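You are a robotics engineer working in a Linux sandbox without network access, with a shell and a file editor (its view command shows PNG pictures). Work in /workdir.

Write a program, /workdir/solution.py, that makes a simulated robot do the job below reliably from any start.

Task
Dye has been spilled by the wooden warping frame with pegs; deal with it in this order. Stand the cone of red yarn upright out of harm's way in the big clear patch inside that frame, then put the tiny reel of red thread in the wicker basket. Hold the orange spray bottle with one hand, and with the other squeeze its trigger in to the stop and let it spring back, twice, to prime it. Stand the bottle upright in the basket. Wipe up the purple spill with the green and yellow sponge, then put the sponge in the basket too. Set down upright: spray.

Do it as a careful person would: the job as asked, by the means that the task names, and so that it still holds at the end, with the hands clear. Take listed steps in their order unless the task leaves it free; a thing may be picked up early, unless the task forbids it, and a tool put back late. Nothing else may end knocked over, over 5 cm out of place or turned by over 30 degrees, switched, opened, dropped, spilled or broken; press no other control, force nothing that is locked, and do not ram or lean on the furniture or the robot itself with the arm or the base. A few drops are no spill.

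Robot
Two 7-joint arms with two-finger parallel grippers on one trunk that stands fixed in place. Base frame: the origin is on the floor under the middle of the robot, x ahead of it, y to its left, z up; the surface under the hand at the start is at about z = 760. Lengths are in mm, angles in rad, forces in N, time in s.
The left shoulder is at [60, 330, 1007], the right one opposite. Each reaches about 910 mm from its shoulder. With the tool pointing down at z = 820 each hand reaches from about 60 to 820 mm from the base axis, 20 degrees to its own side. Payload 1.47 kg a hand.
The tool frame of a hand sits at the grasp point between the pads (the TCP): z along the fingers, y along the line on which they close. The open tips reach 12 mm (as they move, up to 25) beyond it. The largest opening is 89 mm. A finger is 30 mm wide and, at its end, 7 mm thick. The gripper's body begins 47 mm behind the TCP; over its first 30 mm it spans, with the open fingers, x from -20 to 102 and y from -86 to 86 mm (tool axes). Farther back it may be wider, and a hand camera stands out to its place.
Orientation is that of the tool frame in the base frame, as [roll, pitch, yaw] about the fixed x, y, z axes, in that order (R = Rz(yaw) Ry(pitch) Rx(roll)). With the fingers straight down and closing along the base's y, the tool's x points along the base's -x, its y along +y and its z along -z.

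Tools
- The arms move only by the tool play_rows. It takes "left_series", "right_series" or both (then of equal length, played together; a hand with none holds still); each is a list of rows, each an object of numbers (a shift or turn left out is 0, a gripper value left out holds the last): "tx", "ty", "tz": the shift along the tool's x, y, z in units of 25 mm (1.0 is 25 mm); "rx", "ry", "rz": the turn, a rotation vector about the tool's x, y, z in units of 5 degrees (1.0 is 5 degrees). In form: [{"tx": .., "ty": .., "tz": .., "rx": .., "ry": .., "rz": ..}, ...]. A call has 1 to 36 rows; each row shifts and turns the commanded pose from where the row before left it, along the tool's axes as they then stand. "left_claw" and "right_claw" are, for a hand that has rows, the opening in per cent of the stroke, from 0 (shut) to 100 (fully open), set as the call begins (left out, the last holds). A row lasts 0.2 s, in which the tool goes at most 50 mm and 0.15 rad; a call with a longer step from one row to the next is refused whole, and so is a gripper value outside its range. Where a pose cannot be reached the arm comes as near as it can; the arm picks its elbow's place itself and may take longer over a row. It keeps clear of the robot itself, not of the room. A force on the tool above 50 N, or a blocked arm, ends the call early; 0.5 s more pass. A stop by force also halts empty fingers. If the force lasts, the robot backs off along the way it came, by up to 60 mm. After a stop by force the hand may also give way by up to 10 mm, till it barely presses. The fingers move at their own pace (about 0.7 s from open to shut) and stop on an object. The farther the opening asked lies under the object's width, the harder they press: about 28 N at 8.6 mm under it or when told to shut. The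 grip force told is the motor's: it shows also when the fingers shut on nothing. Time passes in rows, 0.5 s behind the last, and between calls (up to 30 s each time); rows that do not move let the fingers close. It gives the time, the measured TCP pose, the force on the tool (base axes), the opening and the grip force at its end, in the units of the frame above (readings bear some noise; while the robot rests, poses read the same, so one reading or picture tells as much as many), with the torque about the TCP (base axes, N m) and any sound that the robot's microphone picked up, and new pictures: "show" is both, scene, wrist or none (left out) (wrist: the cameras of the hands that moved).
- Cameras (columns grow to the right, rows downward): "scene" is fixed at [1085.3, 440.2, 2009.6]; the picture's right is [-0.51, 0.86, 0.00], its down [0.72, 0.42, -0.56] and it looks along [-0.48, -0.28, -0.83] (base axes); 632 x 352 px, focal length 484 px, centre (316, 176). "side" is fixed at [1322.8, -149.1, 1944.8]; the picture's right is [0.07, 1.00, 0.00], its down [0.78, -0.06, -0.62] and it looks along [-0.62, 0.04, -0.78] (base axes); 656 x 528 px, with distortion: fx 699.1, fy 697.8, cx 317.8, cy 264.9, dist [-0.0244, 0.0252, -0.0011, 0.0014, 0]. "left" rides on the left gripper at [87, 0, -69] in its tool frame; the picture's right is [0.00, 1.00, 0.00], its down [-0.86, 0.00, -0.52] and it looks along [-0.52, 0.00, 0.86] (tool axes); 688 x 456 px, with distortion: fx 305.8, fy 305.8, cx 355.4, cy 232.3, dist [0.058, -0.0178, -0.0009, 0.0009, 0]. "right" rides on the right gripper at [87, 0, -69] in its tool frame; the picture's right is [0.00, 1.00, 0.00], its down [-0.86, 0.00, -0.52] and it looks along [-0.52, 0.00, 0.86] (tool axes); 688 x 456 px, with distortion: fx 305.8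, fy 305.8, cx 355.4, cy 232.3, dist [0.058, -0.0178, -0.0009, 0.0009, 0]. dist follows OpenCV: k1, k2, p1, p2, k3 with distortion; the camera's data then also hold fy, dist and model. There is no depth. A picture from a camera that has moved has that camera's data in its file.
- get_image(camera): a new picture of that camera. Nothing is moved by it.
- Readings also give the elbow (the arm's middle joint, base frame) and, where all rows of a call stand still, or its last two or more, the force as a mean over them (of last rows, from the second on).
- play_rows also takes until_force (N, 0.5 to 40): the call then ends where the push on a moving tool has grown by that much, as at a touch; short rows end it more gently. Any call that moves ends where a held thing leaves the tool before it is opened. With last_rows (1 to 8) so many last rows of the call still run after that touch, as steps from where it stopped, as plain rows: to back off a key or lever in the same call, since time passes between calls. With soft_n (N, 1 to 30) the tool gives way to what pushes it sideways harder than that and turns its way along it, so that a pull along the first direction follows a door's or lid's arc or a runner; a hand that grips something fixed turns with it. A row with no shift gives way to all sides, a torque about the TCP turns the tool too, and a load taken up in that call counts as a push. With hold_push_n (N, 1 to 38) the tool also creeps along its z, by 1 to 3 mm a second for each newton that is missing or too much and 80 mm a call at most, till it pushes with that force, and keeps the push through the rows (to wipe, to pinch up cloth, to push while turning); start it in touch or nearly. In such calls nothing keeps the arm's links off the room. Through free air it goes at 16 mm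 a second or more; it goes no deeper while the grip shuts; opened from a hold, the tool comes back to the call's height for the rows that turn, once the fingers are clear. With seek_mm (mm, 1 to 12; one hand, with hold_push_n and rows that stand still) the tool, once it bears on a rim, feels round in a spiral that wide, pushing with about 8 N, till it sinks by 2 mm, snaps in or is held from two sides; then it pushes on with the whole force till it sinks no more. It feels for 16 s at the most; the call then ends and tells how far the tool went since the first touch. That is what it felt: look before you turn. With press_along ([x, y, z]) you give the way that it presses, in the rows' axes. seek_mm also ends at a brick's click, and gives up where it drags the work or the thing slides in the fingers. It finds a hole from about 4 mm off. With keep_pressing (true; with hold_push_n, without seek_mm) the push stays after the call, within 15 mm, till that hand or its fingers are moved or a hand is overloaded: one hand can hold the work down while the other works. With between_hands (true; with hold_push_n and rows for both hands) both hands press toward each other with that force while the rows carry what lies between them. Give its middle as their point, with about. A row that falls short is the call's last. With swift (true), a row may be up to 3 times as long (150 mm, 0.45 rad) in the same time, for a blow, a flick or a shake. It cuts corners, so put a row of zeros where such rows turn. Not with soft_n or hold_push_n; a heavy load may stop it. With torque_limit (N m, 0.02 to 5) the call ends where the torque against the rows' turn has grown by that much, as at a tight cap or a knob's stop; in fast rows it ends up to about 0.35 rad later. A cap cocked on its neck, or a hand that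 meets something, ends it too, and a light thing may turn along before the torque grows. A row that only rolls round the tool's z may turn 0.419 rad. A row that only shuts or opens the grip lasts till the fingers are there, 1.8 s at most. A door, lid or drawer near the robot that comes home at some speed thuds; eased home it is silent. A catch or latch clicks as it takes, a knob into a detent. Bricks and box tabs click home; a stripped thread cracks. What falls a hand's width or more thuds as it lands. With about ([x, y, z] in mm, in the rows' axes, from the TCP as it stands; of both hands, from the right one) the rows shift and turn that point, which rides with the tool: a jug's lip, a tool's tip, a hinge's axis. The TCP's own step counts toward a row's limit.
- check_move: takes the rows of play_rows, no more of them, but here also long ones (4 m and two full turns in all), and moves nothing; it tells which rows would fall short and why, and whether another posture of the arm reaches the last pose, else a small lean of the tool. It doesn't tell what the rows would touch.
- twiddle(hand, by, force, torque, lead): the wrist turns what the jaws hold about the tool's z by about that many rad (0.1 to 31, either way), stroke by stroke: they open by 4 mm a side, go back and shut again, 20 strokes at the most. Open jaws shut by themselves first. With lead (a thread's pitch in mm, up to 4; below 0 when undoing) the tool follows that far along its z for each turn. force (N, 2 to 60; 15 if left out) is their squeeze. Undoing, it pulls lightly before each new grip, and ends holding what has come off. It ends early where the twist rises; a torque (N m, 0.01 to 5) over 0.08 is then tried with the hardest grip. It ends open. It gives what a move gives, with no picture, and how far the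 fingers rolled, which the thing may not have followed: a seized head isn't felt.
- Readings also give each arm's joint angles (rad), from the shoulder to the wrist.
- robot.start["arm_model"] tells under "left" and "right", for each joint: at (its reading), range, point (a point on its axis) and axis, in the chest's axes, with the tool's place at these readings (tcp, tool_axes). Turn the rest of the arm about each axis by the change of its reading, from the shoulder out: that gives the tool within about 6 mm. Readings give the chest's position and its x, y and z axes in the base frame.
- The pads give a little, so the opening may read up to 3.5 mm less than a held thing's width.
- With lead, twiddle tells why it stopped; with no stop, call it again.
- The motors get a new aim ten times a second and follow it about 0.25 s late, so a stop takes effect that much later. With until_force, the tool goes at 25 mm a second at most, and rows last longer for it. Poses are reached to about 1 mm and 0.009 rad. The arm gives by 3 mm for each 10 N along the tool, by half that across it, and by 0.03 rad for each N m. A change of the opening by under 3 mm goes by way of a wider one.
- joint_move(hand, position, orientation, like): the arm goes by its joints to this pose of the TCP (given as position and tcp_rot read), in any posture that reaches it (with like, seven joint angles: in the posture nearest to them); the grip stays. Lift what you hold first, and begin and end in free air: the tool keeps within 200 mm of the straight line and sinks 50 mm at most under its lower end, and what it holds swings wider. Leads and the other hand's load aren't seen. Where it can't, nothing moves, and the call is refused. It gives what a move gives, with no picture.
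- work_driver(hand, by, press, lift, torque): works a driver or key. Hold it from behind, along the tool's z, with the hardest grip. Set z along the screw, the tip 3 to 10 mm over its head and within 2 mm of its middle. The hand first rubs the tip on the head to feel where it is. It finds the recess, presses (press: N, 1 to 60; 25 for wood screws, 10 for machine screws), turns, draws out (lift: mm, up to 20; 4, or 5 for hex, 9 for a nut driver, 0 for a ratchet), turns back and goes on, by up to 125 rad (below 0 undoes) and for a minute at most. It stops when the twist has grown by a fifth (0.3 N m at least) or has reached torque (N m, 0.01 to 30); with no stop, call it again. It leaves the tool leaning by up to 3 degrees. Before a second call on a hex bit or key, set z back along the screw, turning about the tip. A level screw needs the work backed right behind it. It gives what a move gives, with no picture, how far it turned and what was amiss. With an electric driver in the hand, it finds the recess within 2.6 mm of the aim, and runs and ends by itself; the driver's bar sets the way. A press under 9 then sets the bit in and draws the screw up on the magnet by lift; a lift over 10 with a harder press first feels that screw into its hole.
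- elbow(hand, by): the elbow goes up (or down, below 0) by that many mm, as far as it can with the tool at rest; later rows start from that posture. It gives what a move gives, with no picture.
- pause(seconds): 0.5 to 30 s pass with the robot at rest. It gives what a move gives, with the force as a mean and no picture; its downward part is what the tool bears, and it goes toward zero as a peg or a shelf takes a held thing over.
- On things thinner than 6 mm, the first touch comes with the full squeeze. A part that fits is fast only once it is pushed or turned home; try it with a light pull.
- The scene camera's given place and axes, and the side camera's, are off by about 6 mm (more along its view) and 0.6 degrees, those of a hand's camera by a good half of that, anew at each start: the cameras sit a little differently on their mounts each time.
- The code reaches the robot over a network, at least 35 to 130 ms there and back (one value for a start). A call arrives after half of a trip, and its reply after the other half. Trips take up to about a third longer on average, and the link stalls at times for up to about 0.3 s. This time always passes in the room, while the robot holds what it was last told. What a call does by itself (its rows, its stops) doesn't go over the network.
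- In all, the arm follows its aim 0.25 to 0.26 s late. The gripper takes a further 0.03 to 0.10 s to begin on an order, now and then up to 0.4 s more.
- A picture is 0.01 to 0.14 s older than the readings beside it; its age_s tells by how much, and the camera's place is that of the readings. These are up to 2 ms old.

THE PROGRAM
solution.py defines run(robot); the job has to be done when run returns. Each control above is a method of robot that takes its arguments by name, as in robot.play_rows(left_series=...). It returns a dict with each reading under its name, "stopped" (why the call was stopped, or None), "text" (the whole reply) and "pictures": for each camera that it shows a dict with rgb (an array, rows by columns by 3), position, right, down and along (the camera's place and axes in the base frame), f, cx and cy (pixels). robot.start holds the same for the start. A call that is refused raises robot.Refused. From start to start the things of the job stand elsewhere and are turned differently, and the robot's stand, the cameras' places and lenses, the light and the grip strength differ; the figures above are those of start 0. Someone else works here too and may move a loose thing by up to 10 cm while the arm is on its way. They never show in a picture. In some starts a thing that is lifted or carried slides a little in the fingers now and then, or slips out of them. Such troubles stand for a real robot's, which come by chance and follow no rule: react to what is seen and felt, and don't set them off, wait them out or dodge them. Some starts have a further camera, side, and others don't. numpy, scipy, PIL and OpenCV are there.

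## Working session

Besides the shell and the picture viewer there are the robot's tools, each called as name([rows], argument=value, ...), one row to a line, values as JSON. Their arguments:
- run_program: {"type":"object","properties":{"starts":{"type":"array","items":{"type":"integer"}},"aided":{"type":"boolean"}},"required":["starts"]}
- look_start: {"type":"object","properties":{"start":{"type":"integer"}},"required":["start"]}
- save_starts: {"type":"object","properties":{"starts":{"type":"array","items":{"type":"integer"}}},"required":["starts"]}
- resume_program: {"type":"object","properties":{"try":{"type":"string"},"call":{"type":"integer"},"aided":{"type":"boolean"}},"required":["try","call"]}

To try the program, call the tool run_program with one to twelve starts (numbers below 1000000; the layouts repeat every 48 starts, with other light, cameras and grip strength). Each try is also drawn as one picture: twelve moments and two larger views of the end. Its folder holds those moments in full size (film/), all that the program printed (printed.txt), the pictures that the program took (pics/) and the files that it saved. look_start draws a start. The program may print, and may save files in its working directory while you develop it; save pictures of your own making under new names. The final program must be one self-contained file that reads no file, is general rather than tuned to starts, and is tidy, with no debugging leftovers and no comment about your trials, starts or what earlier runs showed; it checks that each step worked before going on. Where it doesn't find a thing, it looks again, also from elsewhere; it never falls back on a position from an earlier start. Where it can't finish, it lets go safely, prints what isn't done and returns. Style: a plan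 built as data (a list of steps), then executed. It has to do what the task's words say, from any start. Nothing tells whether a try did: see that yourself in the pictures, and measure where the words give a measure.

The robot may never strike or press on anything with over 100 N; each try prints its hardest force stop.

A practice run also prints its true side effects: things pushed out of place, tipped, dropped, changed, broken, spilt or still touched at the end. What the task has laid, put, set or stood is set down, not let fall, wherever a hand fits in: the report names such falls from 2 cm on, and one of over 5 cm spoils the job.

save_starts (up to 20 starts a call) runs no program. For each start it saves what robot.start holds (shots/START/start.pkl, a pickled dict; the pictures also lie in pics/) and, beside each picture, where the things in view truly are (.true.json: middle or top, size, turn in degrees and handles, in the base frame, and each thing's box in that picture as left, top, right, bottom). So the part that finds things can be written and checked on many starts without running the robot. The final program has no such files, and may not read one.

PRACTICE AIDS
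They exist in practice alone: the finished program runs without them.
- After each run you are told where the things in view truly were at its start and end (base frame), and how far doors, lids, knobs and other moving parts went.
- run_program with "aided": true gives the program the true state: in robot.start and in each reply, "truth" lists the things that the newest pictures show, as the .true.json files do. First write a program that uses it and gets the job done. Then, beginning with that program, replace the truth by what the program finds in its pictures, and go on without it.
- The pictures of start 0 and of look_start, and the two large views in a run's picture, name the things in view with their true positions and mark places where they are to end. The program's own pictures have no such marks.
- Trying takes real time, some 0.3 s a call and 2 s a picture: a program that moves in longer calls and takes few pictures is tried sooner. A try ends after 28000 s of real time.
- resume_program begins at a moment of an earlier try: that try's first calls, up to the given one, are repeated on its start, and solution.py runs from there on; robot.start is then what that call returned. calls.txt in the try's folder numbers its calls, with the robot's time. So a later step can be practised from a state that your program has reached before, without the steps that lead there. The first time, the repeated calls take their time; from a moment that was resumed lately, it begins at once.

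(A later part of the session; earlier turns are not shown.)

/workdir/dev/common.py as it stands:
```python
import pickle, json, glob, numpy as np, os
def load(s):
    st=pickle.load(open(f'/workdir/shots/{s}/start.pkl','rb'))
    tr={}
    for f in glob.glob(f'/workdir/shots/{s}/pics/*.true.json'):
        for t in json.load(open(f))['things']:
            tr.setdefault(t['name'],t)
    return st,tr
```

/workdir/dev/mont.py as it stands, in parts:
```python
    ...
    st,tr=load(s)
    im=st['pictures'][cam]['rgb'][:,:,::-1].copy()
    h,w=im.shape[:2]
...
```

View /workdir/dev/m_side.png

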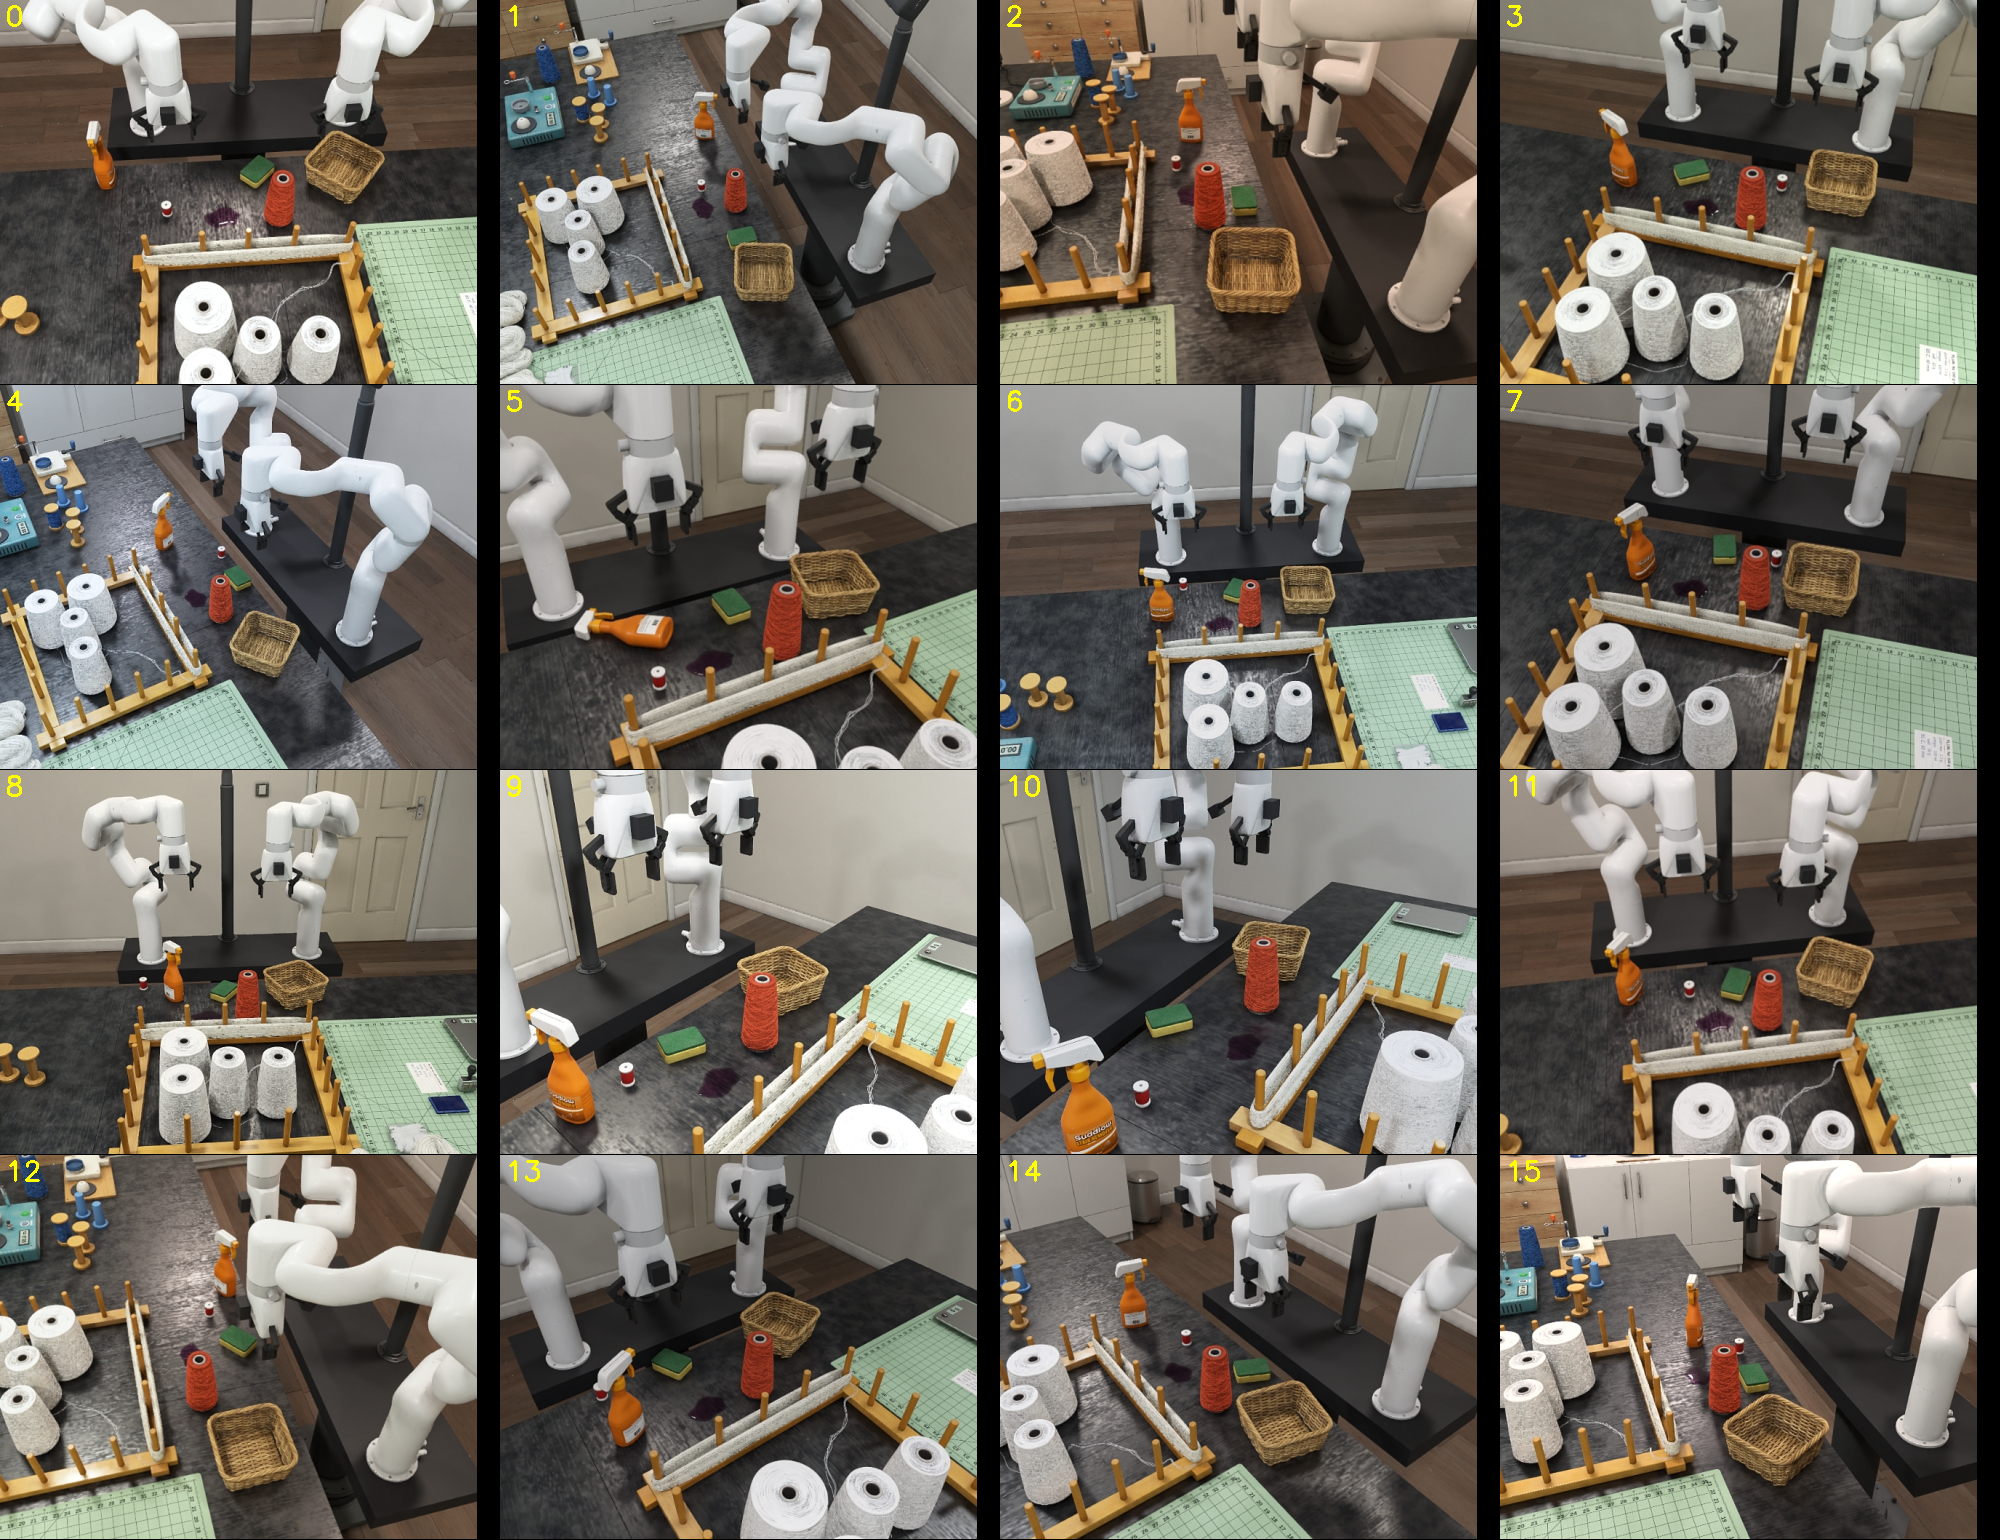

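View /workdir/dev/m_scene.png

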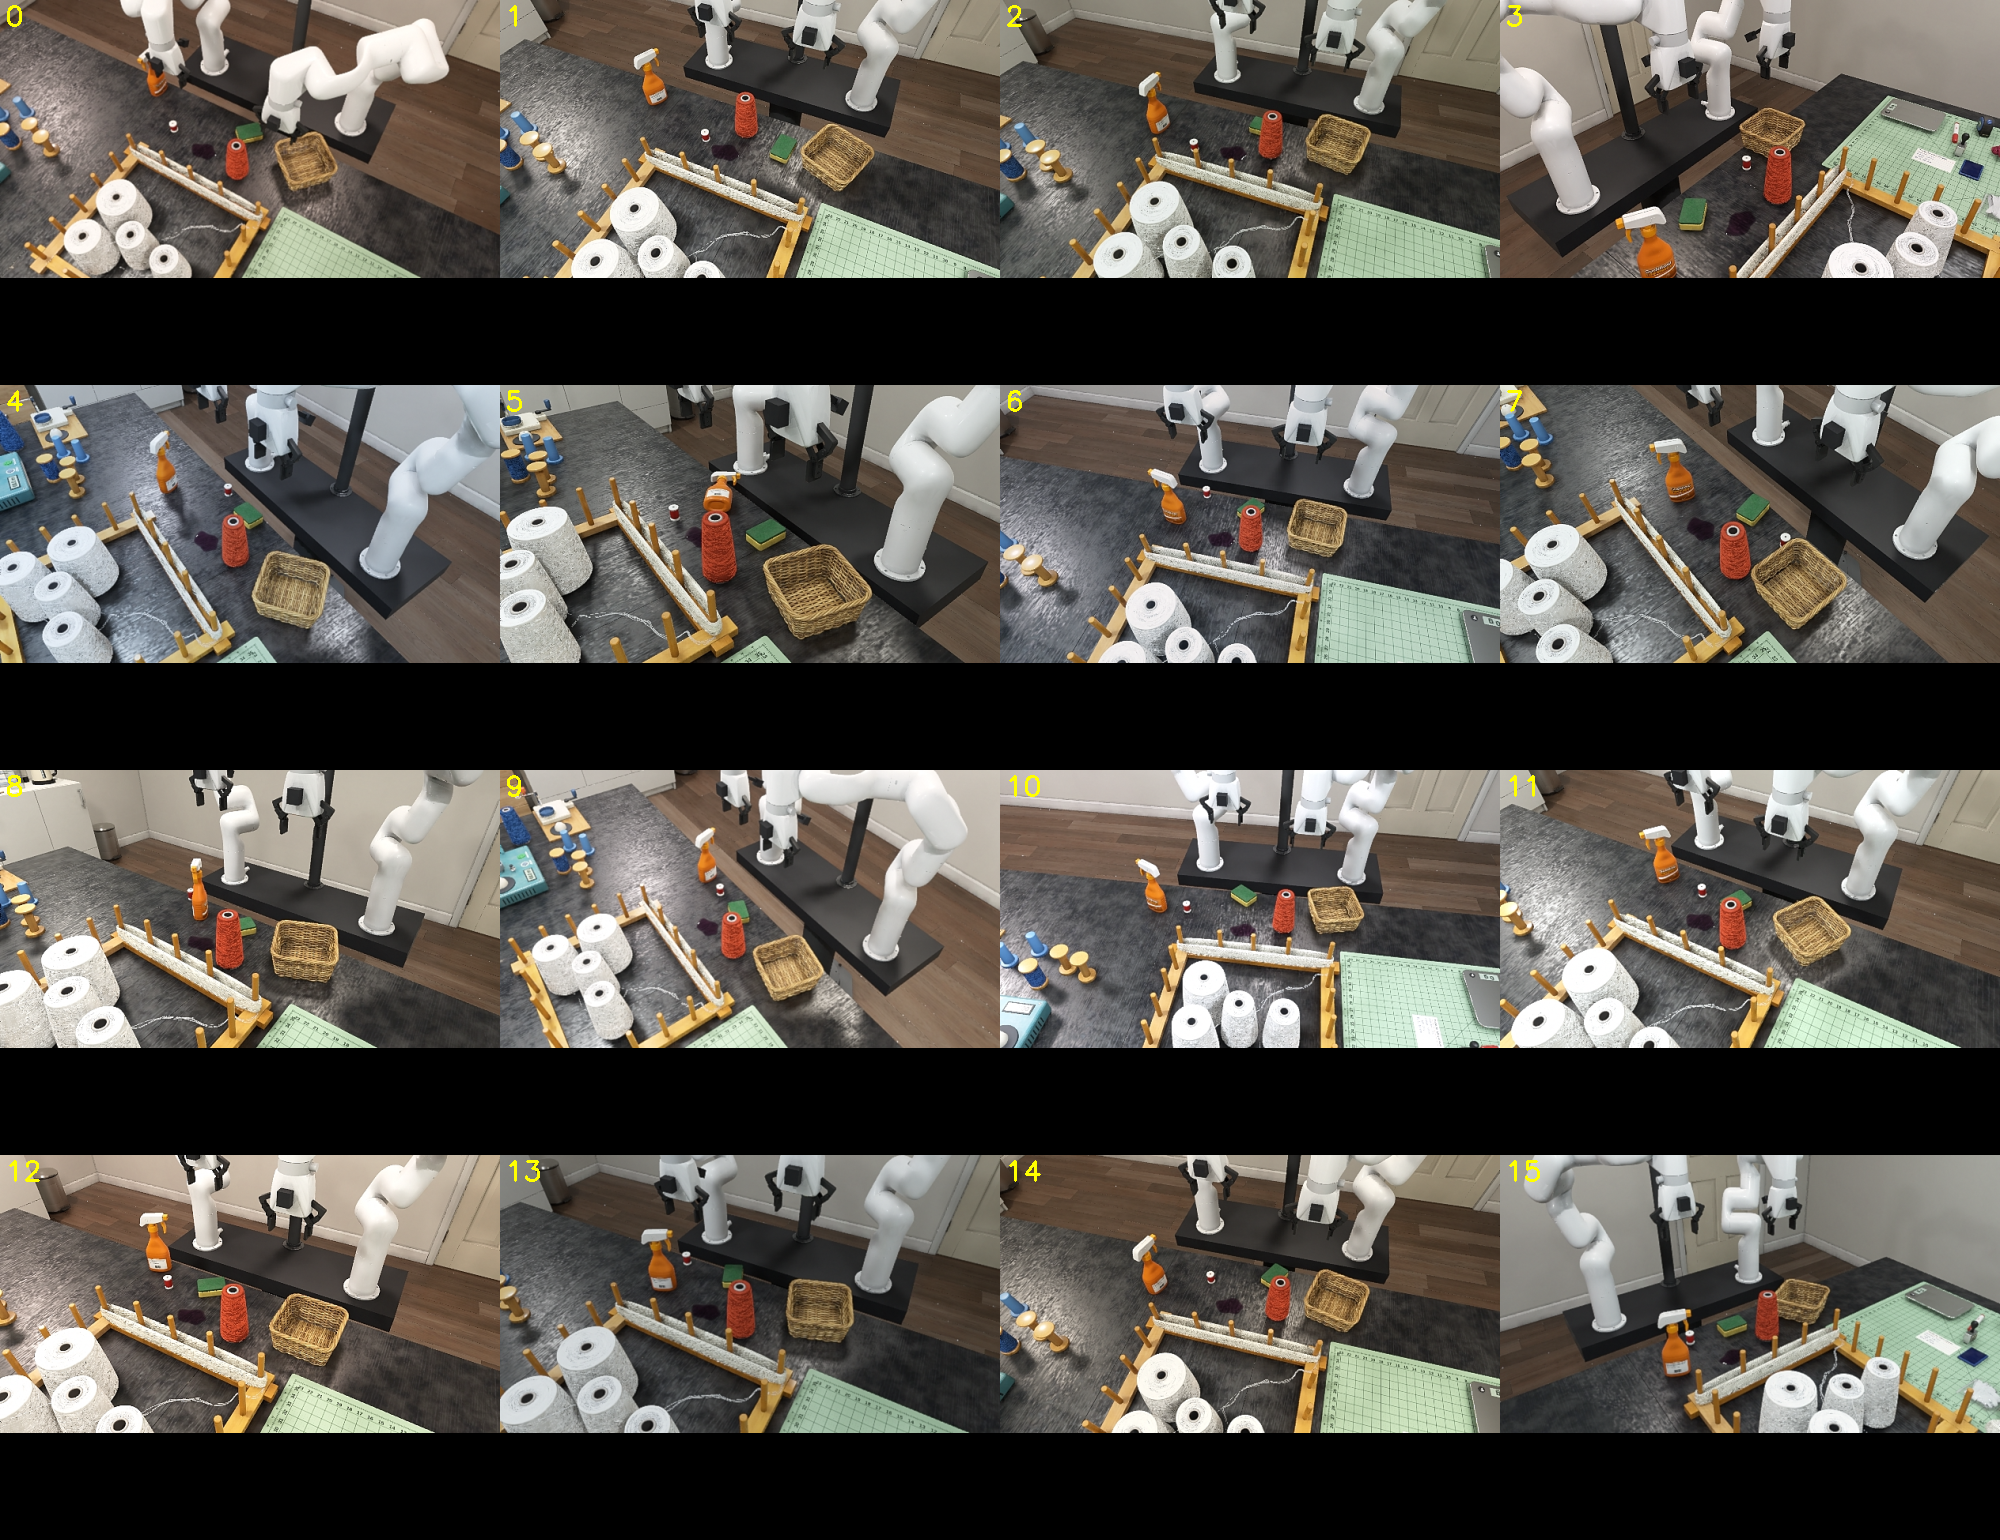

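```bash
cd /workdir/dev; cat > crop.py <<'E'
from common import *
import cv2,sys
ims=[]
name=sys.argv[1]
for s in range(60):
    st,tr=load(s)
    for cam in ('side','scene','left','right'):
        f=f'/workdir/shots/{s}/pics/000_{cam}.true.json'
        if not os.path.exists(f): continue
        for t in json.load(open(f))['things']:
            if t['name']==name and 'box' in t:
                b=t['box']; im=st['pictures'][cam]['rgb']
                if b[0]>2 and b[1]>2 and b[2]<im.shape[1]-2 and b[3]<im.shape[0]-2:
                    ims.append((max(b[2]-b[0],b[3]-b[1]),s,cam,b,im))
ims.sort(key=lambda a:-a[0])
out=[]
for sz,s,cam,b,im in ims[:15]:
    cx,cy=(b[0]+b[2])/2,(b[1]+b[3])/2; k=380/sz
    M=np.array([[k,0,200-k*cx],[0,k,200-k*cy]])
    c=cv2.warpAffine(im[:,:,::-1],M,(400,400),flags=cv2.INTER_CUBIC)
    cv2.putText(c,f'{s} {cam}',(5,25),0,0.7,(0,255,255),2); out.append(c)
cv2.imwrite('crop.png',np.vstack([np.hstack(out[i:i+5]) for i in range(0,15,5)]))
E
python3 crop.py "stain remover spray"; python3 - <<'E'
from common import *
for s in [0,1,2,3,4,5,6,7,8,9,10,25,53]:
    st,tr=load(s)
    print(s,st['left_position'],st['left_tcp_rot'],st['right_position'],st['chest position'],st['left_joint angles'],st['right_joint angles'])
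    print('   ',tr['stain remover spray'],tr.get('stain remover spray trigger'))
    print('   ',tr['sponge'], tr.get('yarn cone'))
E
```

```text
0 [465.2, 184.8, 1070.0] [-3.142, 0.0, -3.141] [445.5, -224.7, 1070.7] [-0.0, -0.0, 1007.0] [1.77, -0.532, -1.115, 1.901, -0.475, 1.503, -2.391] [1.7, -0.726, -1.011, 1.981, -0.597, 1.597, -2.332]
    {'name': 'stain remover spray', 'centre': [323.0, -446.0, 872.0], 'size': [99.0, 52.0, 225.0], 'yaw': 180.0, 'tilt': 0, 'foot_top_z': [760.0, 985.0], 'box': [119, 166, 160, 261]} {'name': 'stain remover spray trigger', 'centre': [354.0, -446.0, 940.0], 'handles': [[361.0, -446.0, 935.0]], 'moves': 'turns', 'axis': [0.0, 1.0, 0.0], 'pivot': [350.0, -446.0, 963.0], 'now': -0.0, 'shut_open': [0.0, 20.0], 'box': [125, 197, 136, 215]}
    {'name': 'sponge', 'centre': [329.0, 7.0, 776.0], 'corners': [[382.0, -3.0, 763.0], [318.0, 60.0, 777.0], [276.0, 17.0, 763.0], [340.0, -46.0, 763.0]], 'top_z': 792.0, 'box': [330, 213, 377, 259]} None
1 [361.5, 150.5, 1110.3] [-3.142, 0.0, 3.142] [364.5, -142.5, 1109.8] [-0.0, 0.2, 1007.1] [0.941, -0.443, -0.302, 2.033, -0.129, 1.534, -2.471] [1.012, -0.429, -0.351, 2.018, -0.143, 1.529, -2.443]
    {'name': 'stain remover spray', 'centre': [397.0, -426.0, 872.0], 'size': [99.0, 52.0, 225.0], 'yaw': -28.0, 'tilt': 0, 'foot_top_z': [760.0, 985.0], 'box': [265, 126, 299, 192]} {'name': 'stain remover spray trigger', 'centre': [370.0, -412.0, 940.0], 'handles': [[364.0, -409.0, 935.0]], 'moves': 'turns', 'axis': [-0.46, -0.89, 0.0], 'pivot': [374.0, -414.0, 963.0], 'now': -0.0, 'shut_open': [0.0, 20.0], 'box': [290, 138, 295, 150]}
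    {'name': 'sponge', 'centre': [444.0, 130.0, 776.0], 'corners': [[491.0, 156.0, 777.0], [402.0, 163.0, 789.0], [397.0, 103.0, 777.0], [486.0, 97.0, 763.0]], 'top_z': 792.0, 'box': [312, 311, 354, 344]} None
2 [362.0, 149.0, 1086.1] [3.142, 0.0, 3.141] [363.4, -145.4, 1157.9] [-0.1, 0.0, 1007.0] [1.103, -0.48, -0.429, 2.107, -0.194, 1.478, -2.407] [1.004, -0.394, -0.335, 1.852, -0.127, 1.663, -2.461]
    {'name': 'stain remover spray', 'centre': [494.0, -426.0, 872.0], 'size': [99.0, 52.0, 225.0], 'yaw': -10.0, 'tilt': 0, 'foot_top_z': [760.0, 985.0], 'box': [242, 107, 284, 196]} {'name': 'stain remover spray trigger', 'centre': [463.0, -420.0, 940.0], 'handles': [[457.0, -419.0, 935.0]], 'moves': 'turns', 'axis': [-0.17, -0.99, 0.0], 'pivot': [467.0, -421.0, 963.0], 'now': -0.0, 'shut_open': [0.0, 20.0], 'box': [272, 119, 279, 137]}
    {'name': 'sponge', 'centre': [381.0, -44.0, 776.0], 'corners': [[413.0, -1.0, 789.0], [354.0, 2.0, 763.0], [349.0, -87.0, 763.0], [408.0, -91.0, 763.0]], 'top_z': 792.0, 'box': [318, 255, 354, 297]} None
3 [411.3, 212.0, 1083.0] [-3.141, 0.002, -3.141] [367.4, -135.9, 1111.9] [0.1, 0.0, 1007.1] [1.482, -0.637, -0.829, 2.046, -0.454, 1.56, -2.375] [1.018, -0.407, -0.349, 1.995, -0.136, 1.531, -2.442]
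    {'name': 'stain remover spray', 'centre': [476.0, -368.0, 872.0], 'size': [99.0, 52.0, 225.0], 'yaw': 63.0, 'tilt': 0, 'foot_top_z': [760.0, 985.0], 'box': [136, 149, 189, 257]} {'name': 'stain remover spray trigger', 'centre': [462.0, -395.0, 940.0], 'handles': [[459.0, -401.0, 935.0]], 'moves': 'turns', 'axis': [0.89, -0.45, 0.0], 'pivot': [464.0, -391.0, 963.0], 'now': -0.0, 'shut_open': [0.0, 20.0], 'box': [143, 166, 152, 182]}
    {'name': 'sponge', 'centre': [411.0, -175.0, 776.0], 'corners': [[461.0, -194.0, 763.0], [409.0, -121.0, 763.0], [361.0, -156.0, 777.0], [413.0, -229.0, 789.0]], 'top_z': 792.0, 'box': [239, 219, 288, 256]} None
4 [367.7, 135.1, 1148.7] [3.141, 0.0, -3.141] [357.6, -159.3, 1149.6] [0.0, 0.0, 1007.0] [0.915, -0.363, -0.265, 1.864, -0.094, 1.628, -2.48] [1.107, -0.464, -0.414, 1.913, -0.182, 1.658, -2.424]
    {'name': 'stain remover spray', 'centre': [455.0, -392.0, 872.0], 'size': [99.0, 52.0, 225.0], 'yaw': 30.0, 'tilt': 0, 'foot_top_z': [760.0, 985.0], 'box': [209, 147, 238, 228]} {'name': 'stain remover spray trigger', 'centre': [428.0, -408.0, 940.0], 'handles': [[422.0, -411.0, 935.0]], 'moves': 'turns', 'axis': [0.5, -0.86, 0.0], 'pivot': [432.0, -406.0, 963.0], 'now': -0.0, 'shut_open': [0.0, 20.0], 'box': [228, 160, 233, 171]}
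    {'name': 'sponge', 'centre': [303.0, -66.0, 776.0], 'corners': [[335.0, -109.0, 763.0], [331.0, -20.0, 777.0], [271.0, -23.0, 763.0], [276.0, -112.0, 763.0]], 'top_z': 792.0, 'box': [309, 248, 345, 283]} None
5 [384.7, 257.3, 1111.8] [-3.141, 0.0, -3.141] [370.6, -126.5, 1073.0] [0.0, 0.2, 1007.0] [0.55, -0.496, -0.237, 2.075, -0.112, 1.55, -2.8] [0.997, -0.389, -0.337, 2.096, -0.127, 1.415, -2.438]
    {'name': 'stain remover spray', 'centre': [259.0, -203.0, 782.0], 'size': [99.0, 52.0, 225.0], 'yaw': -38.0, 'tilt': 95, 'foot_top_z': [744.0, 820.0], 'box': [102, 307, 238, 363]} {'name': 'stain remover spray trigger', 'centre': [194.0, -238.0, 775.0], 'handles': [[192.0, -230.0, 775.0]], 'moves': 'turns', 'axis': [0.08, 0.05, -1.0], 'pivot': [183.0, -259.0, 773.0], 'now': -0.0, 'shut_open': [0.0, 20.0], 'box': [129, 313, 157, 322]}
    {'name': 'sponge', 'centre': [288.0, 58.0, 776.0], 'corners': [[334.0, 30.0, 763.0], [331.0, 90.0, 763.0], [242.0, 86.0, 789.0], [245.0, 26.0, 763.0]], 'top_z': 792.0, 'box': [291, 279, 345, 329]} None
6 [385.9, 67.9, 1107.8] [3.142, 0.0, -3.142] [375.3, -270.6, 1111.3] [-0.1, 0.0, 1007.1] [0.613, -0.197, 0.058, 1.847, 0.01, 1.491, -2.473] [1.304, -0.782, -0.684, 2.077, -0.466, 1.705, -2.429]
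    {'name': 'stain remover spray', 'centre': [425.0, -367.0, 872.0], 'size': [99.0, 52.0, 225.0], 'yaw': 81.0, 'tilt': 0, 'foot_top_z': [760.0, 985.0], 'box': [191, 251, 240, 326]} {'name': 'stain remover spray trigger', 'centre': [420.0, -398.0, 940.0], 'handles': [[419.0, -405.0, 935.0]], 'moves': 'turns', 'axis': [0.99, -0.16, 0.0], 'pivot': [420.0, -394.0, 963.0], 'now': -0.0, 'shut_open': [0.0, 20.0], 'box': [198, 264, 203, 277]}
    {'name': 'sponge', 'centre': [328.0, -86.0, 776.0], 'corners': [[382.0, -82.0, 763.0], [304.0, -38.0, 777.0], [274.0, -90.0, 763.0], [352.0, -134.0, 763.0]], 'top_z': 792.0, 'box': [307, 265, 337, 300]} None
7 [342.8, 189.2, 1114.2] [3.141, 0.0, -3.141] [422.7, -188.5, 1083.1] [-0.0, 0.0, 1006.9] [1.112, -0.611, -0.436, 2.101, -0.244, 1.604, -2.403] [1.44, -0.497, -0.822, 2.0, -0.358, 1.501, -2.433]
    {'name': 'stain remover spray', 'centre': [507.0, -261.0, 872.0], 'size': [99.0, 52.0, 225.0], 'yaw': 158.0, 'tilt': 0, 'foot_top_z': [760.0, 985.0], 'box': [157, 162, 215, 269]} {'name': 'stain remover spray trigger', 'centre': [535.0, -273.0, 940.0], 'handles': [[542.0, -275.0, 935.0]], 'moves': 'turns', 'axis': [0.37, 0.93, 0.0], 'pivot': [531.0, -271.0, 963.0], 'now': -0.0, 'shut_open': [0.0, 20.0], 'box': [166, 191, 176, 211]}
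    {'name': 'sponge', 'centre': [368.0, -55.0, 776.0], 'corners': [[419.0, -72.0, 777.0], [403.0, -14.0, 763.0], [317.0, -38.0, 763.0], [333.0, -96.0, 763.0]], 'top_z': 792.0, 'box': [294, 206, 325, 247]} None
8 [366.6, 137.1, 1140.1] [-3.141, 0.0, -3.141] [338.9, -196.0, 1161.4] [-0.1, -0.1, 1007.0] [0.942, -0.379, -0.288, 1.901, -0.105, 1.606, -2.471] [1.161, -0.593, -0.443, 1.943, -0.246, 1.74, -2.398]
    {'name': 'stain remover spray', 'centre': [412.0, -218.0, 872.0], 'size': [99.0, 52.0, 225.0], 'yaw': -145.0, 'tilt': 0, 'foot_top_z': [760.0, 985.0], 'box': [223, 234, 253, 320]} {'name': 'stain remover spray trigger', 'centre': [437.0, -200.0, 940.0], 'handles': [[443.0, -197.0, 935.0]], 'moves': 'turns', 'axis': [-0.58, 0.82, 0.0], 'pivot': [434.0, -203.0, 963.0], 'now': -0.0, 'shut_open': [0.0, 20.0], 'box': [240, 252, 248, 268]}
    {'name': 'sponge', 'centre': [400.0, -41.0, 776.0], 'corners': [[454.0, -43.0, 763.0], [381.0, 9.0, 763.0], [346.0, -39.0, 763.0], [419.0, -91.0, 777.0]], 'top_z': 792.0, 'box': [289, 289, 327, 320]} None
9 [379.6, 96.2, 1165.6] [3.141, 0.0, -3.142] [361.7, -150.2, 1168.4] [0.0, 0.1, 1007.0] [0.887, -0.232, -0.211, 1.707, -0.049, 1.662, -2.464] [0.998, -0.396, -0.333, 1.822, -0.127, 1.695, -2.468]
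    {'name': 'stain remover spray', 'centre': [373.0, -355.0, 872.0], 'size': [99.0, 52.0, 225.0], 'yaw': 15.0, 'tilt': 0, 'foot_top_z': [760.0, 985.0], 'box': [36, 327, 131, 487]} {'name': 'stain remover spray trigger', 'centre': [343.0, -363.0, 940.0], 'handles': [[336.0, -365.0, 935.0]], 'moves': 'turns', 'axis': [0.26, -0.97, 0.0], 'pivot': [347.0, -362.0, 963.0], 'now': -0.0, 'shut_open': [0.0, 20.0], 'box': [50, 354, 65, 378]}
    {'name': 'sponge', 'centre': [400.0, -92.0, 776.0], 'corners': [[444.0, -62.0, 789.0], [389.0, -39.0, 763.0], [356.0, -123.0, 763.0], [411.0, -145.0, 777.0]], 'top_z': 792.0, 'box': [216, 353, 283, 404]} None
10 [379.8, 96.1, 1115.7] [-3.142, 0.0, 3.141] [343.7, -187.4, 1161.7] [-0.1, 0.4, 1006.9] [0.864, -0.271, -0.194, 1.888, -0.052, 1.518, -2.461] [1.147, -0.559, -0.436, 1.927, -0.229, 1.726, -2.407]
    {'name': 'stain remover spray', 'centre': [400.0, -483.0, 872.0], 'size': [99.0, 52.0, 225.0], 'yaw': 66.0, 'tilt': 0, 'foot_top_z': [760.0, 985.0], 'box': [43, 365, 162, 538]} {'name': 'stain remover spray trigger', 'centre': [387.0, -511.0, 940.0], 'handles': [[384.0, -517.0, 935.0]], 'moves': 'turns', 'axis': [0.91, -0.41, 0.0], 'pivot': [389.0, -507.0, 963.0], 'now': -0.0, 'shut_open': [0.0, 20.0], 'box': [62, 409, 76, 443]}
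    {'name': 'sponge', 'centre': [299.0, -133.0, 776.0], 'corners': [[349.0, -114.0, 777.0], [301.0, -79.0, 763.0], [249.0, -152.0, 763.0], [297.0, -187.0, 763.0]], 'top_z': 792.0, 'box': [200, 321, 265, 368]} None
25 [318.8, 31.1, 1171.0] [-3.141, 0.0, 3.141] [427.9, -271.5, 1107.9] [-0.1, -0.0, 1006.9] [0.777, -0.222, 0.066, 1.686, 0.014, 1.677, -2.299] [1.546, -0.761, -0.892, 1.943, -0.572, 1.712, -2.416]
    {'name': 'stain remover spray', 'centre': [506.0, -583.0, 872.0], 'size': [99.0, 52.0, 225.0], 'yaw': 156.0, 'tilt': 0, 'foot_top_z': [760.0, 985.0], 'box': [117, 135, 173, 228]} {'name': 'stain remover spray trigger', 'centre': [534.0, -596.0, 940.0], 'handles': [[540.0, -598.0, 935.0]], 'moves': 'turns', 'axis': [0.4, 0.92, 0.0], 'pivot': [530.0, -594.0, 963.0], 'now': -0.0, 'shut_open': [0.0, 20.0], 'box': [126, 151, 132, 169]}
    {'name': 'sponge', 'centre': [397.0, -98.0, 776.0], 'corners': [[437.0, -61.0, 763.0], [378.0, -48.0, 777.0], [357.0, -135.0, 789.0], [416.0, -149.0, 777.0]], 'top_z': 792.0, 'box': [320, 263, 350, 306]} None
53 [451.9, 285.4, 1076.7] [-3.142, 0.002, 3.141] [379.5, -96.6, 1102.5] [-0.0, 0.1, 1007.0] [1.632, -0.834, -0.995, 1.967, -0.677, 1.682, -2.403] [0.864, -0.279, -0.194, 1.934, -0.054, 1.482, -2.461]
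    {'name': 'stain remover spray', 'centre': [259.0, -203.0, 782.0], 'size': [99.0, 52.0, 225.0], 'yaw': -38.0, 'tilt': 95, 'foot_top_z': [744.0, 820.0], 'box': [407, 268, 572, 323]} {'name': 'stain remover spray trigger', 'centre': [194.0, -238.0, 775.0], 'handles': [[192.0, -230.0, 775.0]], 'moves': 'turns', 'axis': [0.08, 0.05, -1.0], 'pivot': [183.0, -259.0, 773.0], 'now': -0.0, 'shut_open': [0.0, 20.0], 'box': [522, 304, 555, 317]}
    {'name': 'sponge', 'centre': [288.0, 58.0, 776.0], 'corners': [[334.0, 30.0, 763.0], [331.0, 90.0, 763.0], [242.0, 86.0, 789.0], [245.0, 26.0, 763.0]], 'top_z': 792.0, 'box': [308, 344, 392, 421]} None
```

View /workdir/dev/crop.png

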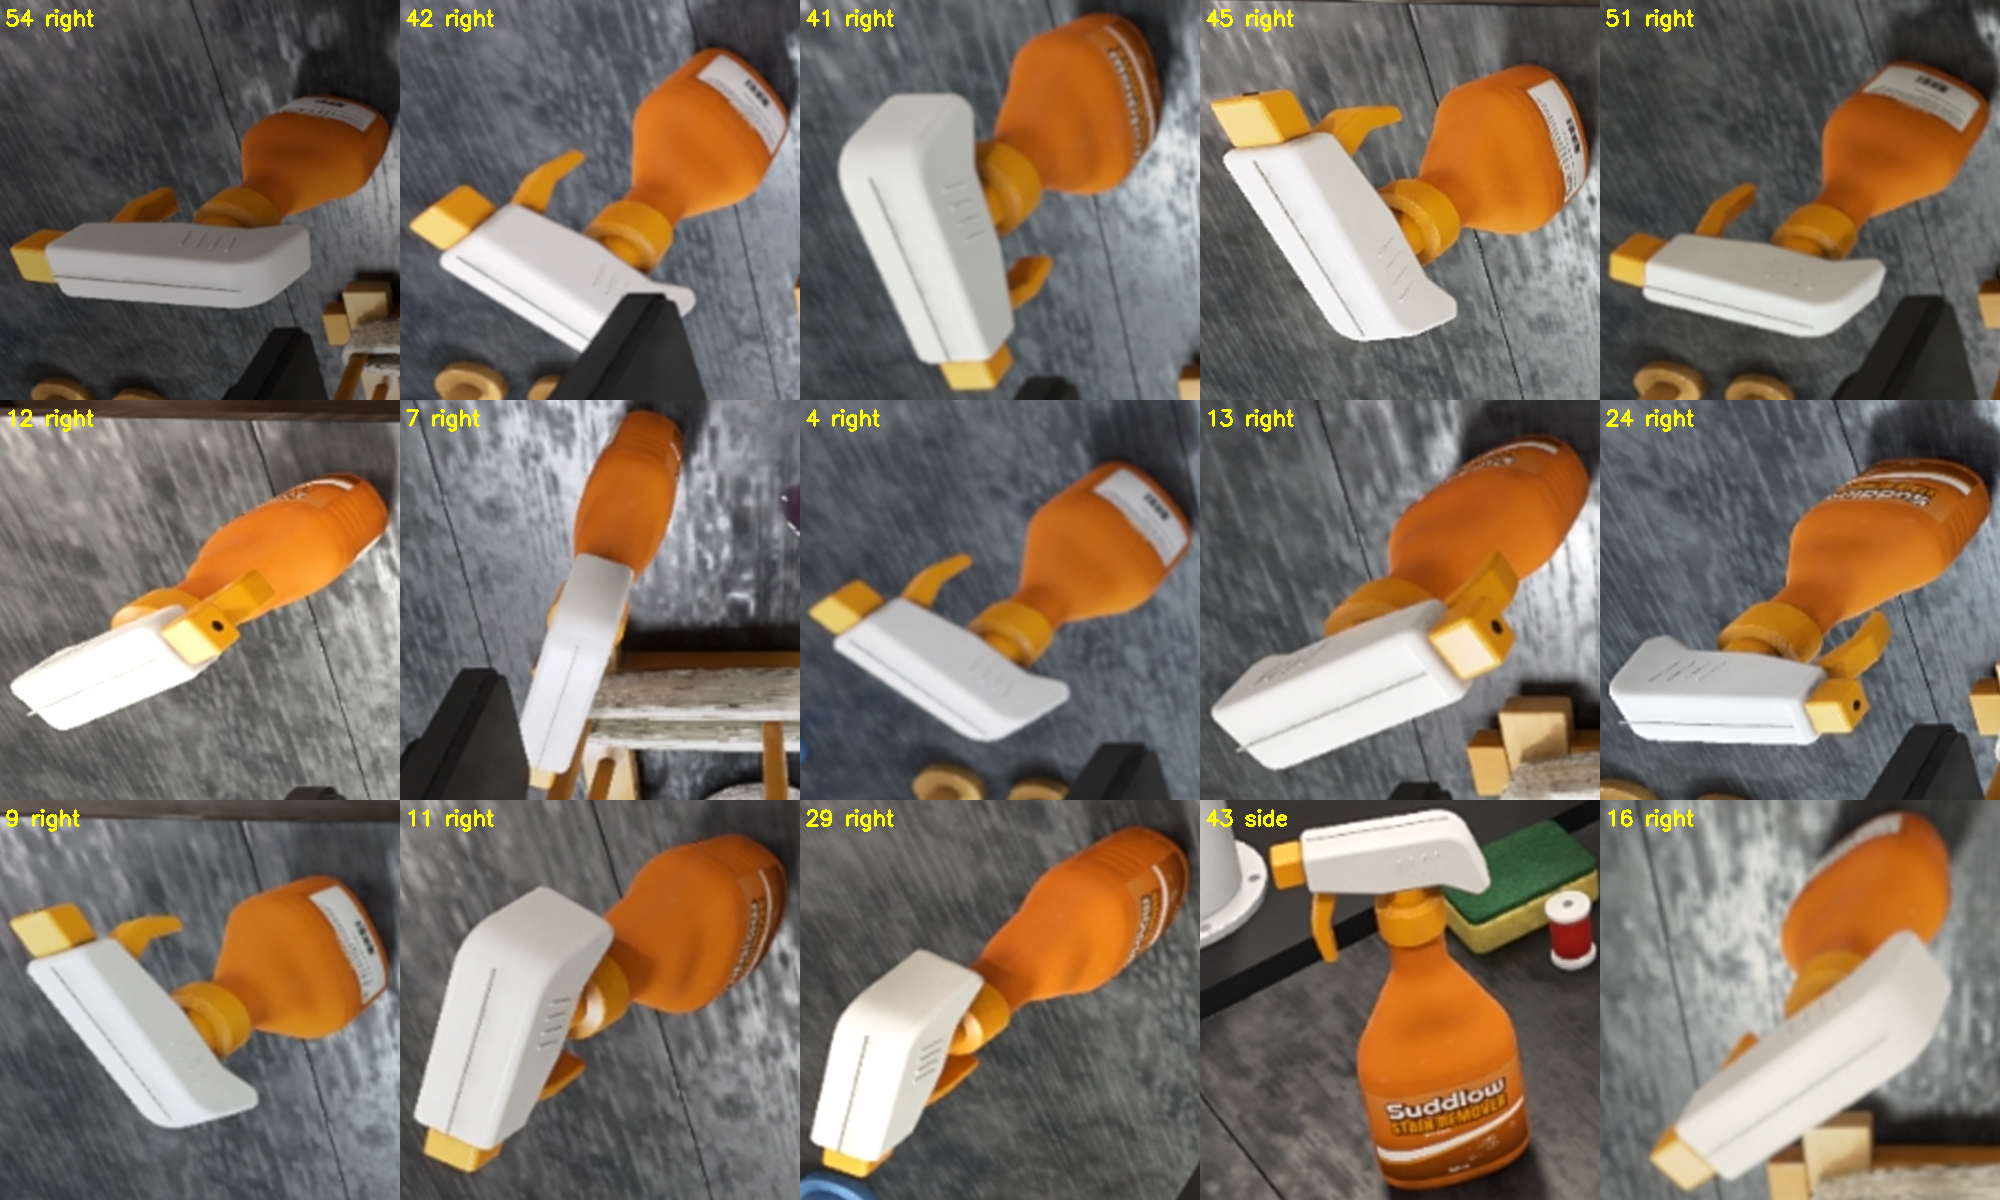

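```bash
cd /workdir/dev; cat > lib0.py <<'E'
import numpy as np, pickle, time
from scipy.spatial.transform import Rotation as Rot
def frame(p,R):
    T=np.eye(4); T[:3,:3]=R; T[:3,3]=p; return T
def Rz(a): return Rot.from_euler('z',a,degrees=True).as_matrix()
def Ry(a): return Rot.from_euler('y',a,degrees=True).as_matrix()
def Rx(a): return Rot.from_euler('x',a,degrees=True).as_matrix()
DOWN=np.diag([-1.,1,-1])
def tool(p,yaw=0,tilt=0,roll=0):
    # tilt>0 : fingers point toward heading yaw, camera under ; roll about tool z
    return frame(p,Rz(yaw)@Ry(-tilt)@DOWN@Rz(roll))
class Bot:
    def __init__(s,robot):
        s.r=robot; s.last=robot.start; s.log=[]; s.truth={}
        s.take(robot.start)
    def take(s,rep,tag=''):
        if 'left_position' in rep: s.last=rep
        for t in rep.get('truth',[]) or []: s.truth[t['name']]=t
        for c,p in (rep.get('pictures') or {}).items():
            s.log.append(dict(cam=c,pic=p,truth=rep.get('truth'),tag=tag,state={k:v for k,v in s.last.items() if k not in('pictures','truth')}))
        return rep
    def pose(s,h): return frame(s.last[h+'_position'],Rot.from_euler('xyz',s.last[h+'_tcp_rot']).as_matrix())
    def rows(s,A,B,mm=40,rad=0.12):
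        rv=Rot.from_matrix(A[:3,:3].T@B[:3,:3]).as_rotvec(); d=B[:3,3]-A[:3,3]
        n=max(1,int(np.ceil(max(np.linalg.norm(d)/mm,np.linalg.norm(rv)/rad))))
        out=[]
        for i in range(n):
            R=A[:3,:3]@Rot.from_rotvec(rv*i/n).as_matrix()
            t=R.T@d/n/25; r=np.degrees(rv/n)/5
            out.append(dict(tx=t[0],ty=t[1],tz=t[2],rx=r[0],ry=r[1],rz=r[2]))
        return [{k:float(v) for k,v in r.items()} for r in out]
    def go(s,h,B,mm=40,rad=0.12,quiet=False,**kw):
        rows=s.rows(s.pose(h),B,mm,rad)
        for i in range(0,len(rows),36):
            rep=s.take(s.r.play_rows(**{h+'_series':rows[i:i+36]},**kw))
            if rep['stopped']: break
        P=s.pose(h)
        if not quiet: print(h,'->',B[:3,3].round(),'err',(P[:3,3]-B[:3,3]).round(1),round(np.degrees(Rot.from_matrix(P[:3,:3].T@B[:3,:3]).magnitude()),2),'q',rep[h+'_joint angles'],'F',rep[h+'_contact_force'],'w',rep[h+'_gripper_width'],'stop',rep['stopped'])
        return rep
    def claw(s,h,mm,n=1,**kw):
        rep=s.take(s.r.play_rows(**{h+'_series':[{'tx':0.}]*n,h+'_claw':float(np.clip(mm/0.89,0,100))},**kw))
        print(h,'claw',mm,'w',rep[h+'_gripper_width'],'gf',rep[h+'_grasp_force'],'F',rep['left_contact_force'],rep['right_contact_force'],rep['stopped'])
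        return rep
    def look(s,c,tag=''):
        return s.take(s.r.get_image(camera=c),tag)
    def save(s,name='log.pkl'):
        pickle.dump(s.log,open(name,'wb'))
def aim(target,yaw,elev,dist):
    # tool pose whose camera looks at target from heading yaw, elev degrees down
    R=Rz(yaw)@Ry(-(90-elev-31.2))@DOWN
    look=R@np.array([-.52,0,.855]); cam=np.array(target)-dist*look
    return frame(cam-R@np.array([87,0,-69.]),R)
E
cat > e1.py <<'E'
def run(robot):
    b=Bot(robot)
    print([m for m in dir(robot) if not m.startswith('_')])
    print(robot.start.keys())
    r=b.go('left',tool([300,400,1150]))
    print(r['text'])
    r=b.look('left'); print(r.keys()); print(r['text'])
    print(robot.check_move(left_series=b.rows(b.pose('left'),tool([800,20,900]),2000,3))['text'])
    print(robot.check_move(left_series=b.rows(b.pose('left'),tool([800,20,900],-20,35),2000,3)))
    # basket
    for T in [tool([420,256,1050],0,-31),tool([361,256,1000],-43,0),tool([400,290,1000],47,0)]:
        b.go('left',T); b.look('left','basket')
    # frame
    for T in [tool([600,70,1100],0,0),tool([650,70,1080],0,20),tool([600,200,1080],-30,0),tool([620,-50,1050],-40,20)]:
        b.go('left',T); b.look('left','frame')
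    b.go('left',tool([300,400,1150]))
    for T in [tool([600,-200,1100],0,0),tool([600,-100,1100],30,0),tool([450,-100,1100],0,-20)]:
        b.go('right',T); b.look('right','frame')
    # bottle seen broadside, from the right
    b.go('right',tool([350,-200,1100],-90,0))
    for T in [tool([330,-290,1000],-90,10),tool([330,-290,950],-90,30)]:
        b.go('right',T); b.look('right','bottle')
    b.go('right',tool([330,-290,1100],-90,0))
    for T in [tool([323,-446,1080],-90,0),tool([323,-446,1080],0,0),tool([400,-446,1080],0,-20)]:
        b.go('right',T); b.look('right','bottle')
    b.go('right',tool([400,-250,1080],0,0))
    for T in [tool([454,-265,900],0,0),tool([400,-120,900],0,0),tool([330,-100,900],60,0)]:
        b.go('right',T); b.look('right','small')
    b.go('right',tool([400,-250,1080],0,0))
    b.look('scene'); b.look('side')
    b.save()
E
cat lib0.py e1.py > ../solution.py
```

```text
(no output)
```

run_program(starts=[0], aided=true)

```text
start 0: the program ran to its end; ended at 55 s after 47 calls; force stops 0; side effects: sponge was laid on the spill, not wiped over it; picture: runs/004_start0/film.png
truly, at the start (base frame, mm): small yarn cone middle [491.0, 50.0, 847.0], turned -134.0 degrees; space inside the warping board top [750.0, 70.0, 760.0], turned -90.0 degrees; thread spool middle [454.0, -265.0, 781.0], turned 68.0 degrees; wicker basket middle [361.0, 256.0, 805.0], turned -43.0 degrees; stain remover spray middle [323.0, -446.0, 872.0], turned 180.0 degrees; stain remover spray trigger middle [354.0, -446.0, 940.0], turned to -0.0 degrees (shut 0.0, open 20.0); basket top [361.0, 256.0, 768.0], turned -43.0 degrees; sponge middle [329.0, 7.0, 776.0]; taut yarn hank middle [626.0, -50.0, 813.0], turned -90.0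 degrees; yarn snippet middle [738.0, 55.0, 761.0]; yarn end middle [762.0, 82.0, 769.0]; yarn end middle [756.0, 57.0, 770.0]
truly, at the end (base frame, mm): small yarn cone middle [491.0, 50.0, 847.0], turned -134.0 degrees; space inside the warping board top [750.0, 70.0, 760.0], turned -90.0 degrees; thread spool middle [454.0, -265.0, 781.0], turned 68.0 degrees; wicker basket middle [361.0, 256.0, 805.0], turned -43.0 degrees; stain remover spray middle [323.0, -446.0, 872.0], turned 180.0 degrees; stain remover spray trigger middle [354.0, -446.0, 940.0], turned to -0.0 degrees (shut 0.0, open 20.0); basket top [361.0, 256.0, 768.0], turned -43.0 degrees; sponge middle [329.0, 7.0, 776.0]; taut yarn hank middle [626.0, -50.0, 813.0], turned -90.0 degrees
truly, parts that move: stain remover spray trigger turns from 0 (shut) to 20 (open) degrees: -0 at the start, -0 to -0 on the way, -0 at the end
1.2] w 89.0 stop None
left -> [ 620.  -50. 1050.] err [-0.5  0.6 -0.1] 0.35 q [2.944, -0.813, -1.829, 1.293, -0.883, 1.251, -2.822] F [-0.1, -0.1, 0.5] w 89.0 stop None
left -> [ 300.  400. 1150.] err [ 2.2  1.  -1.2] 0.35 q [1.192, -1.117, -0.565, 2.042, -0.578, 2.068, -2.529] F [0.0, -0.3, 0.0] w 89.0 stop None
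right -> [ 600. -200. 1100.] err [-1.2  1.3  0.3] 0.23 q [2.529, -0.663, -1.742, 1.237, -0.658, 1.733, -2.52] F [0.7, -0.6, -0.4] w 89.2 stop None
right -> [ 600. -100. 1100.] err [ 1.7 -1.1 -1.2] 0.17 q [2.875, -0.787, -1.768, 1.018, -0.801, 1.824, -2.89] F [0.1, 0.7, 0.8] w 89.2 stop None
right -> [ 450. -100. 1100.] err [ 0.7 -0.4  0. ] 0.24 q [2.583, -0.625, -1.634, 1.368, -0.356, 1.92, -2.234] F [0.2, -0.4, 0.4] w 89.2 stop None
right -> [ 350. -200. 1100.] err [-1.  -0.4  0.8] 0.19 q [1.281, -0.686, -0.565, 2.136, -0.349, 1.609, -0.761] F [-1.0, 0.8, 0.8] w 89.2 stop None
right -> [ 330. -290. 1000.] err [1.6 1.  0.7] 0.33 q [1.133, -0.859, -0.609, 2.482, -0.572, 1.559, -0.792] F [1.6, -1.0, -0.2] w 89.2 stop None
right -> [ 330. -290.  950.] err [-2.1 -1.1 -0.5] 0.37 q [1.155, -0.588, -0.546, 2.559, -0.667, 1.529, -0.648] F [1.1, -0.3, -0.1] w 89.2 stop None
right -> [ 330. -290. 1100.] err [-0.9  1.2  1.7] 0.54 q [1.161, -0.902, -0.559, 2.211, -0.438, 1.742, -0.862] F [0.4, 0.5, 0.9] w 89.2 stop None
right -> [ 323. -446. 1080.] err [-0.3 -0.9 -2.5] 0.6 q [0.998, -1.157, -0.714, 2.22, -0.672, 1.878, -1.147] F [0.3, 0.7, -0.1] w 89.2 stop None
right -> [ 323. -446. 1080.] err [1.1 0.7 0.2] 0.33 q [1.395, -1.44, -0.658, 2.161, -0.841, 2.189, -2.426] F [0.3, 0.2, -0.3] w 89.2 stop None
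right -> [ 400. -446. 1080.] err [0.7 0.6 0.3] 0.43 q [1.714, -1.155, -1.012, 1.703, -0.806, 2.307, -2.489] F [-0.8, 0.4, 0.3] w 89.2 stop None
right -> [ 400. -250. 1080.] err [0.5 0.  3.2] 0.24 q [1.833, -1.094, -0.855, 2.046, -0.782, 1.885, -2.096] F [0.0, 0.1, 0.2] w 89.2 stop None
right -> [ 454. -265.  900.] err [-1.1  0.5 -2.9] 0.26 q [1.817, -1.272, -1.272, 2.3, -1.15, 1.585, -2.115] F [0.5, 0.5, 0.0] w 89.2 stop None
right -> [ 400. -120.  900.] err [-1.1  0.4 -0.7] 0.56 q [2.162, -1.152, -1.288, 2.316, -1.086, 1.478, -1.763] F [-0.1, 0.0, -0.6] w 89.2 stop None
right -> [ 330. -100.  900.] err [ 1.1 -0.5  0.8] 0.35 q [2.232, -1.311, -1.19, 2.438, -1.112, 1.604, -2.604] F [-0.5, -0.1, -0.3] w 89.2 stop None
right -> [ 400. -250. 1080.] err [-1.2  0.5 -0.4] 0.48 q [1.838, -1.114, -0.852, 2.063, -0.796, 1.888, -2.073] F [0.5, -0.3, 0.1] w 89.2 stop None
```

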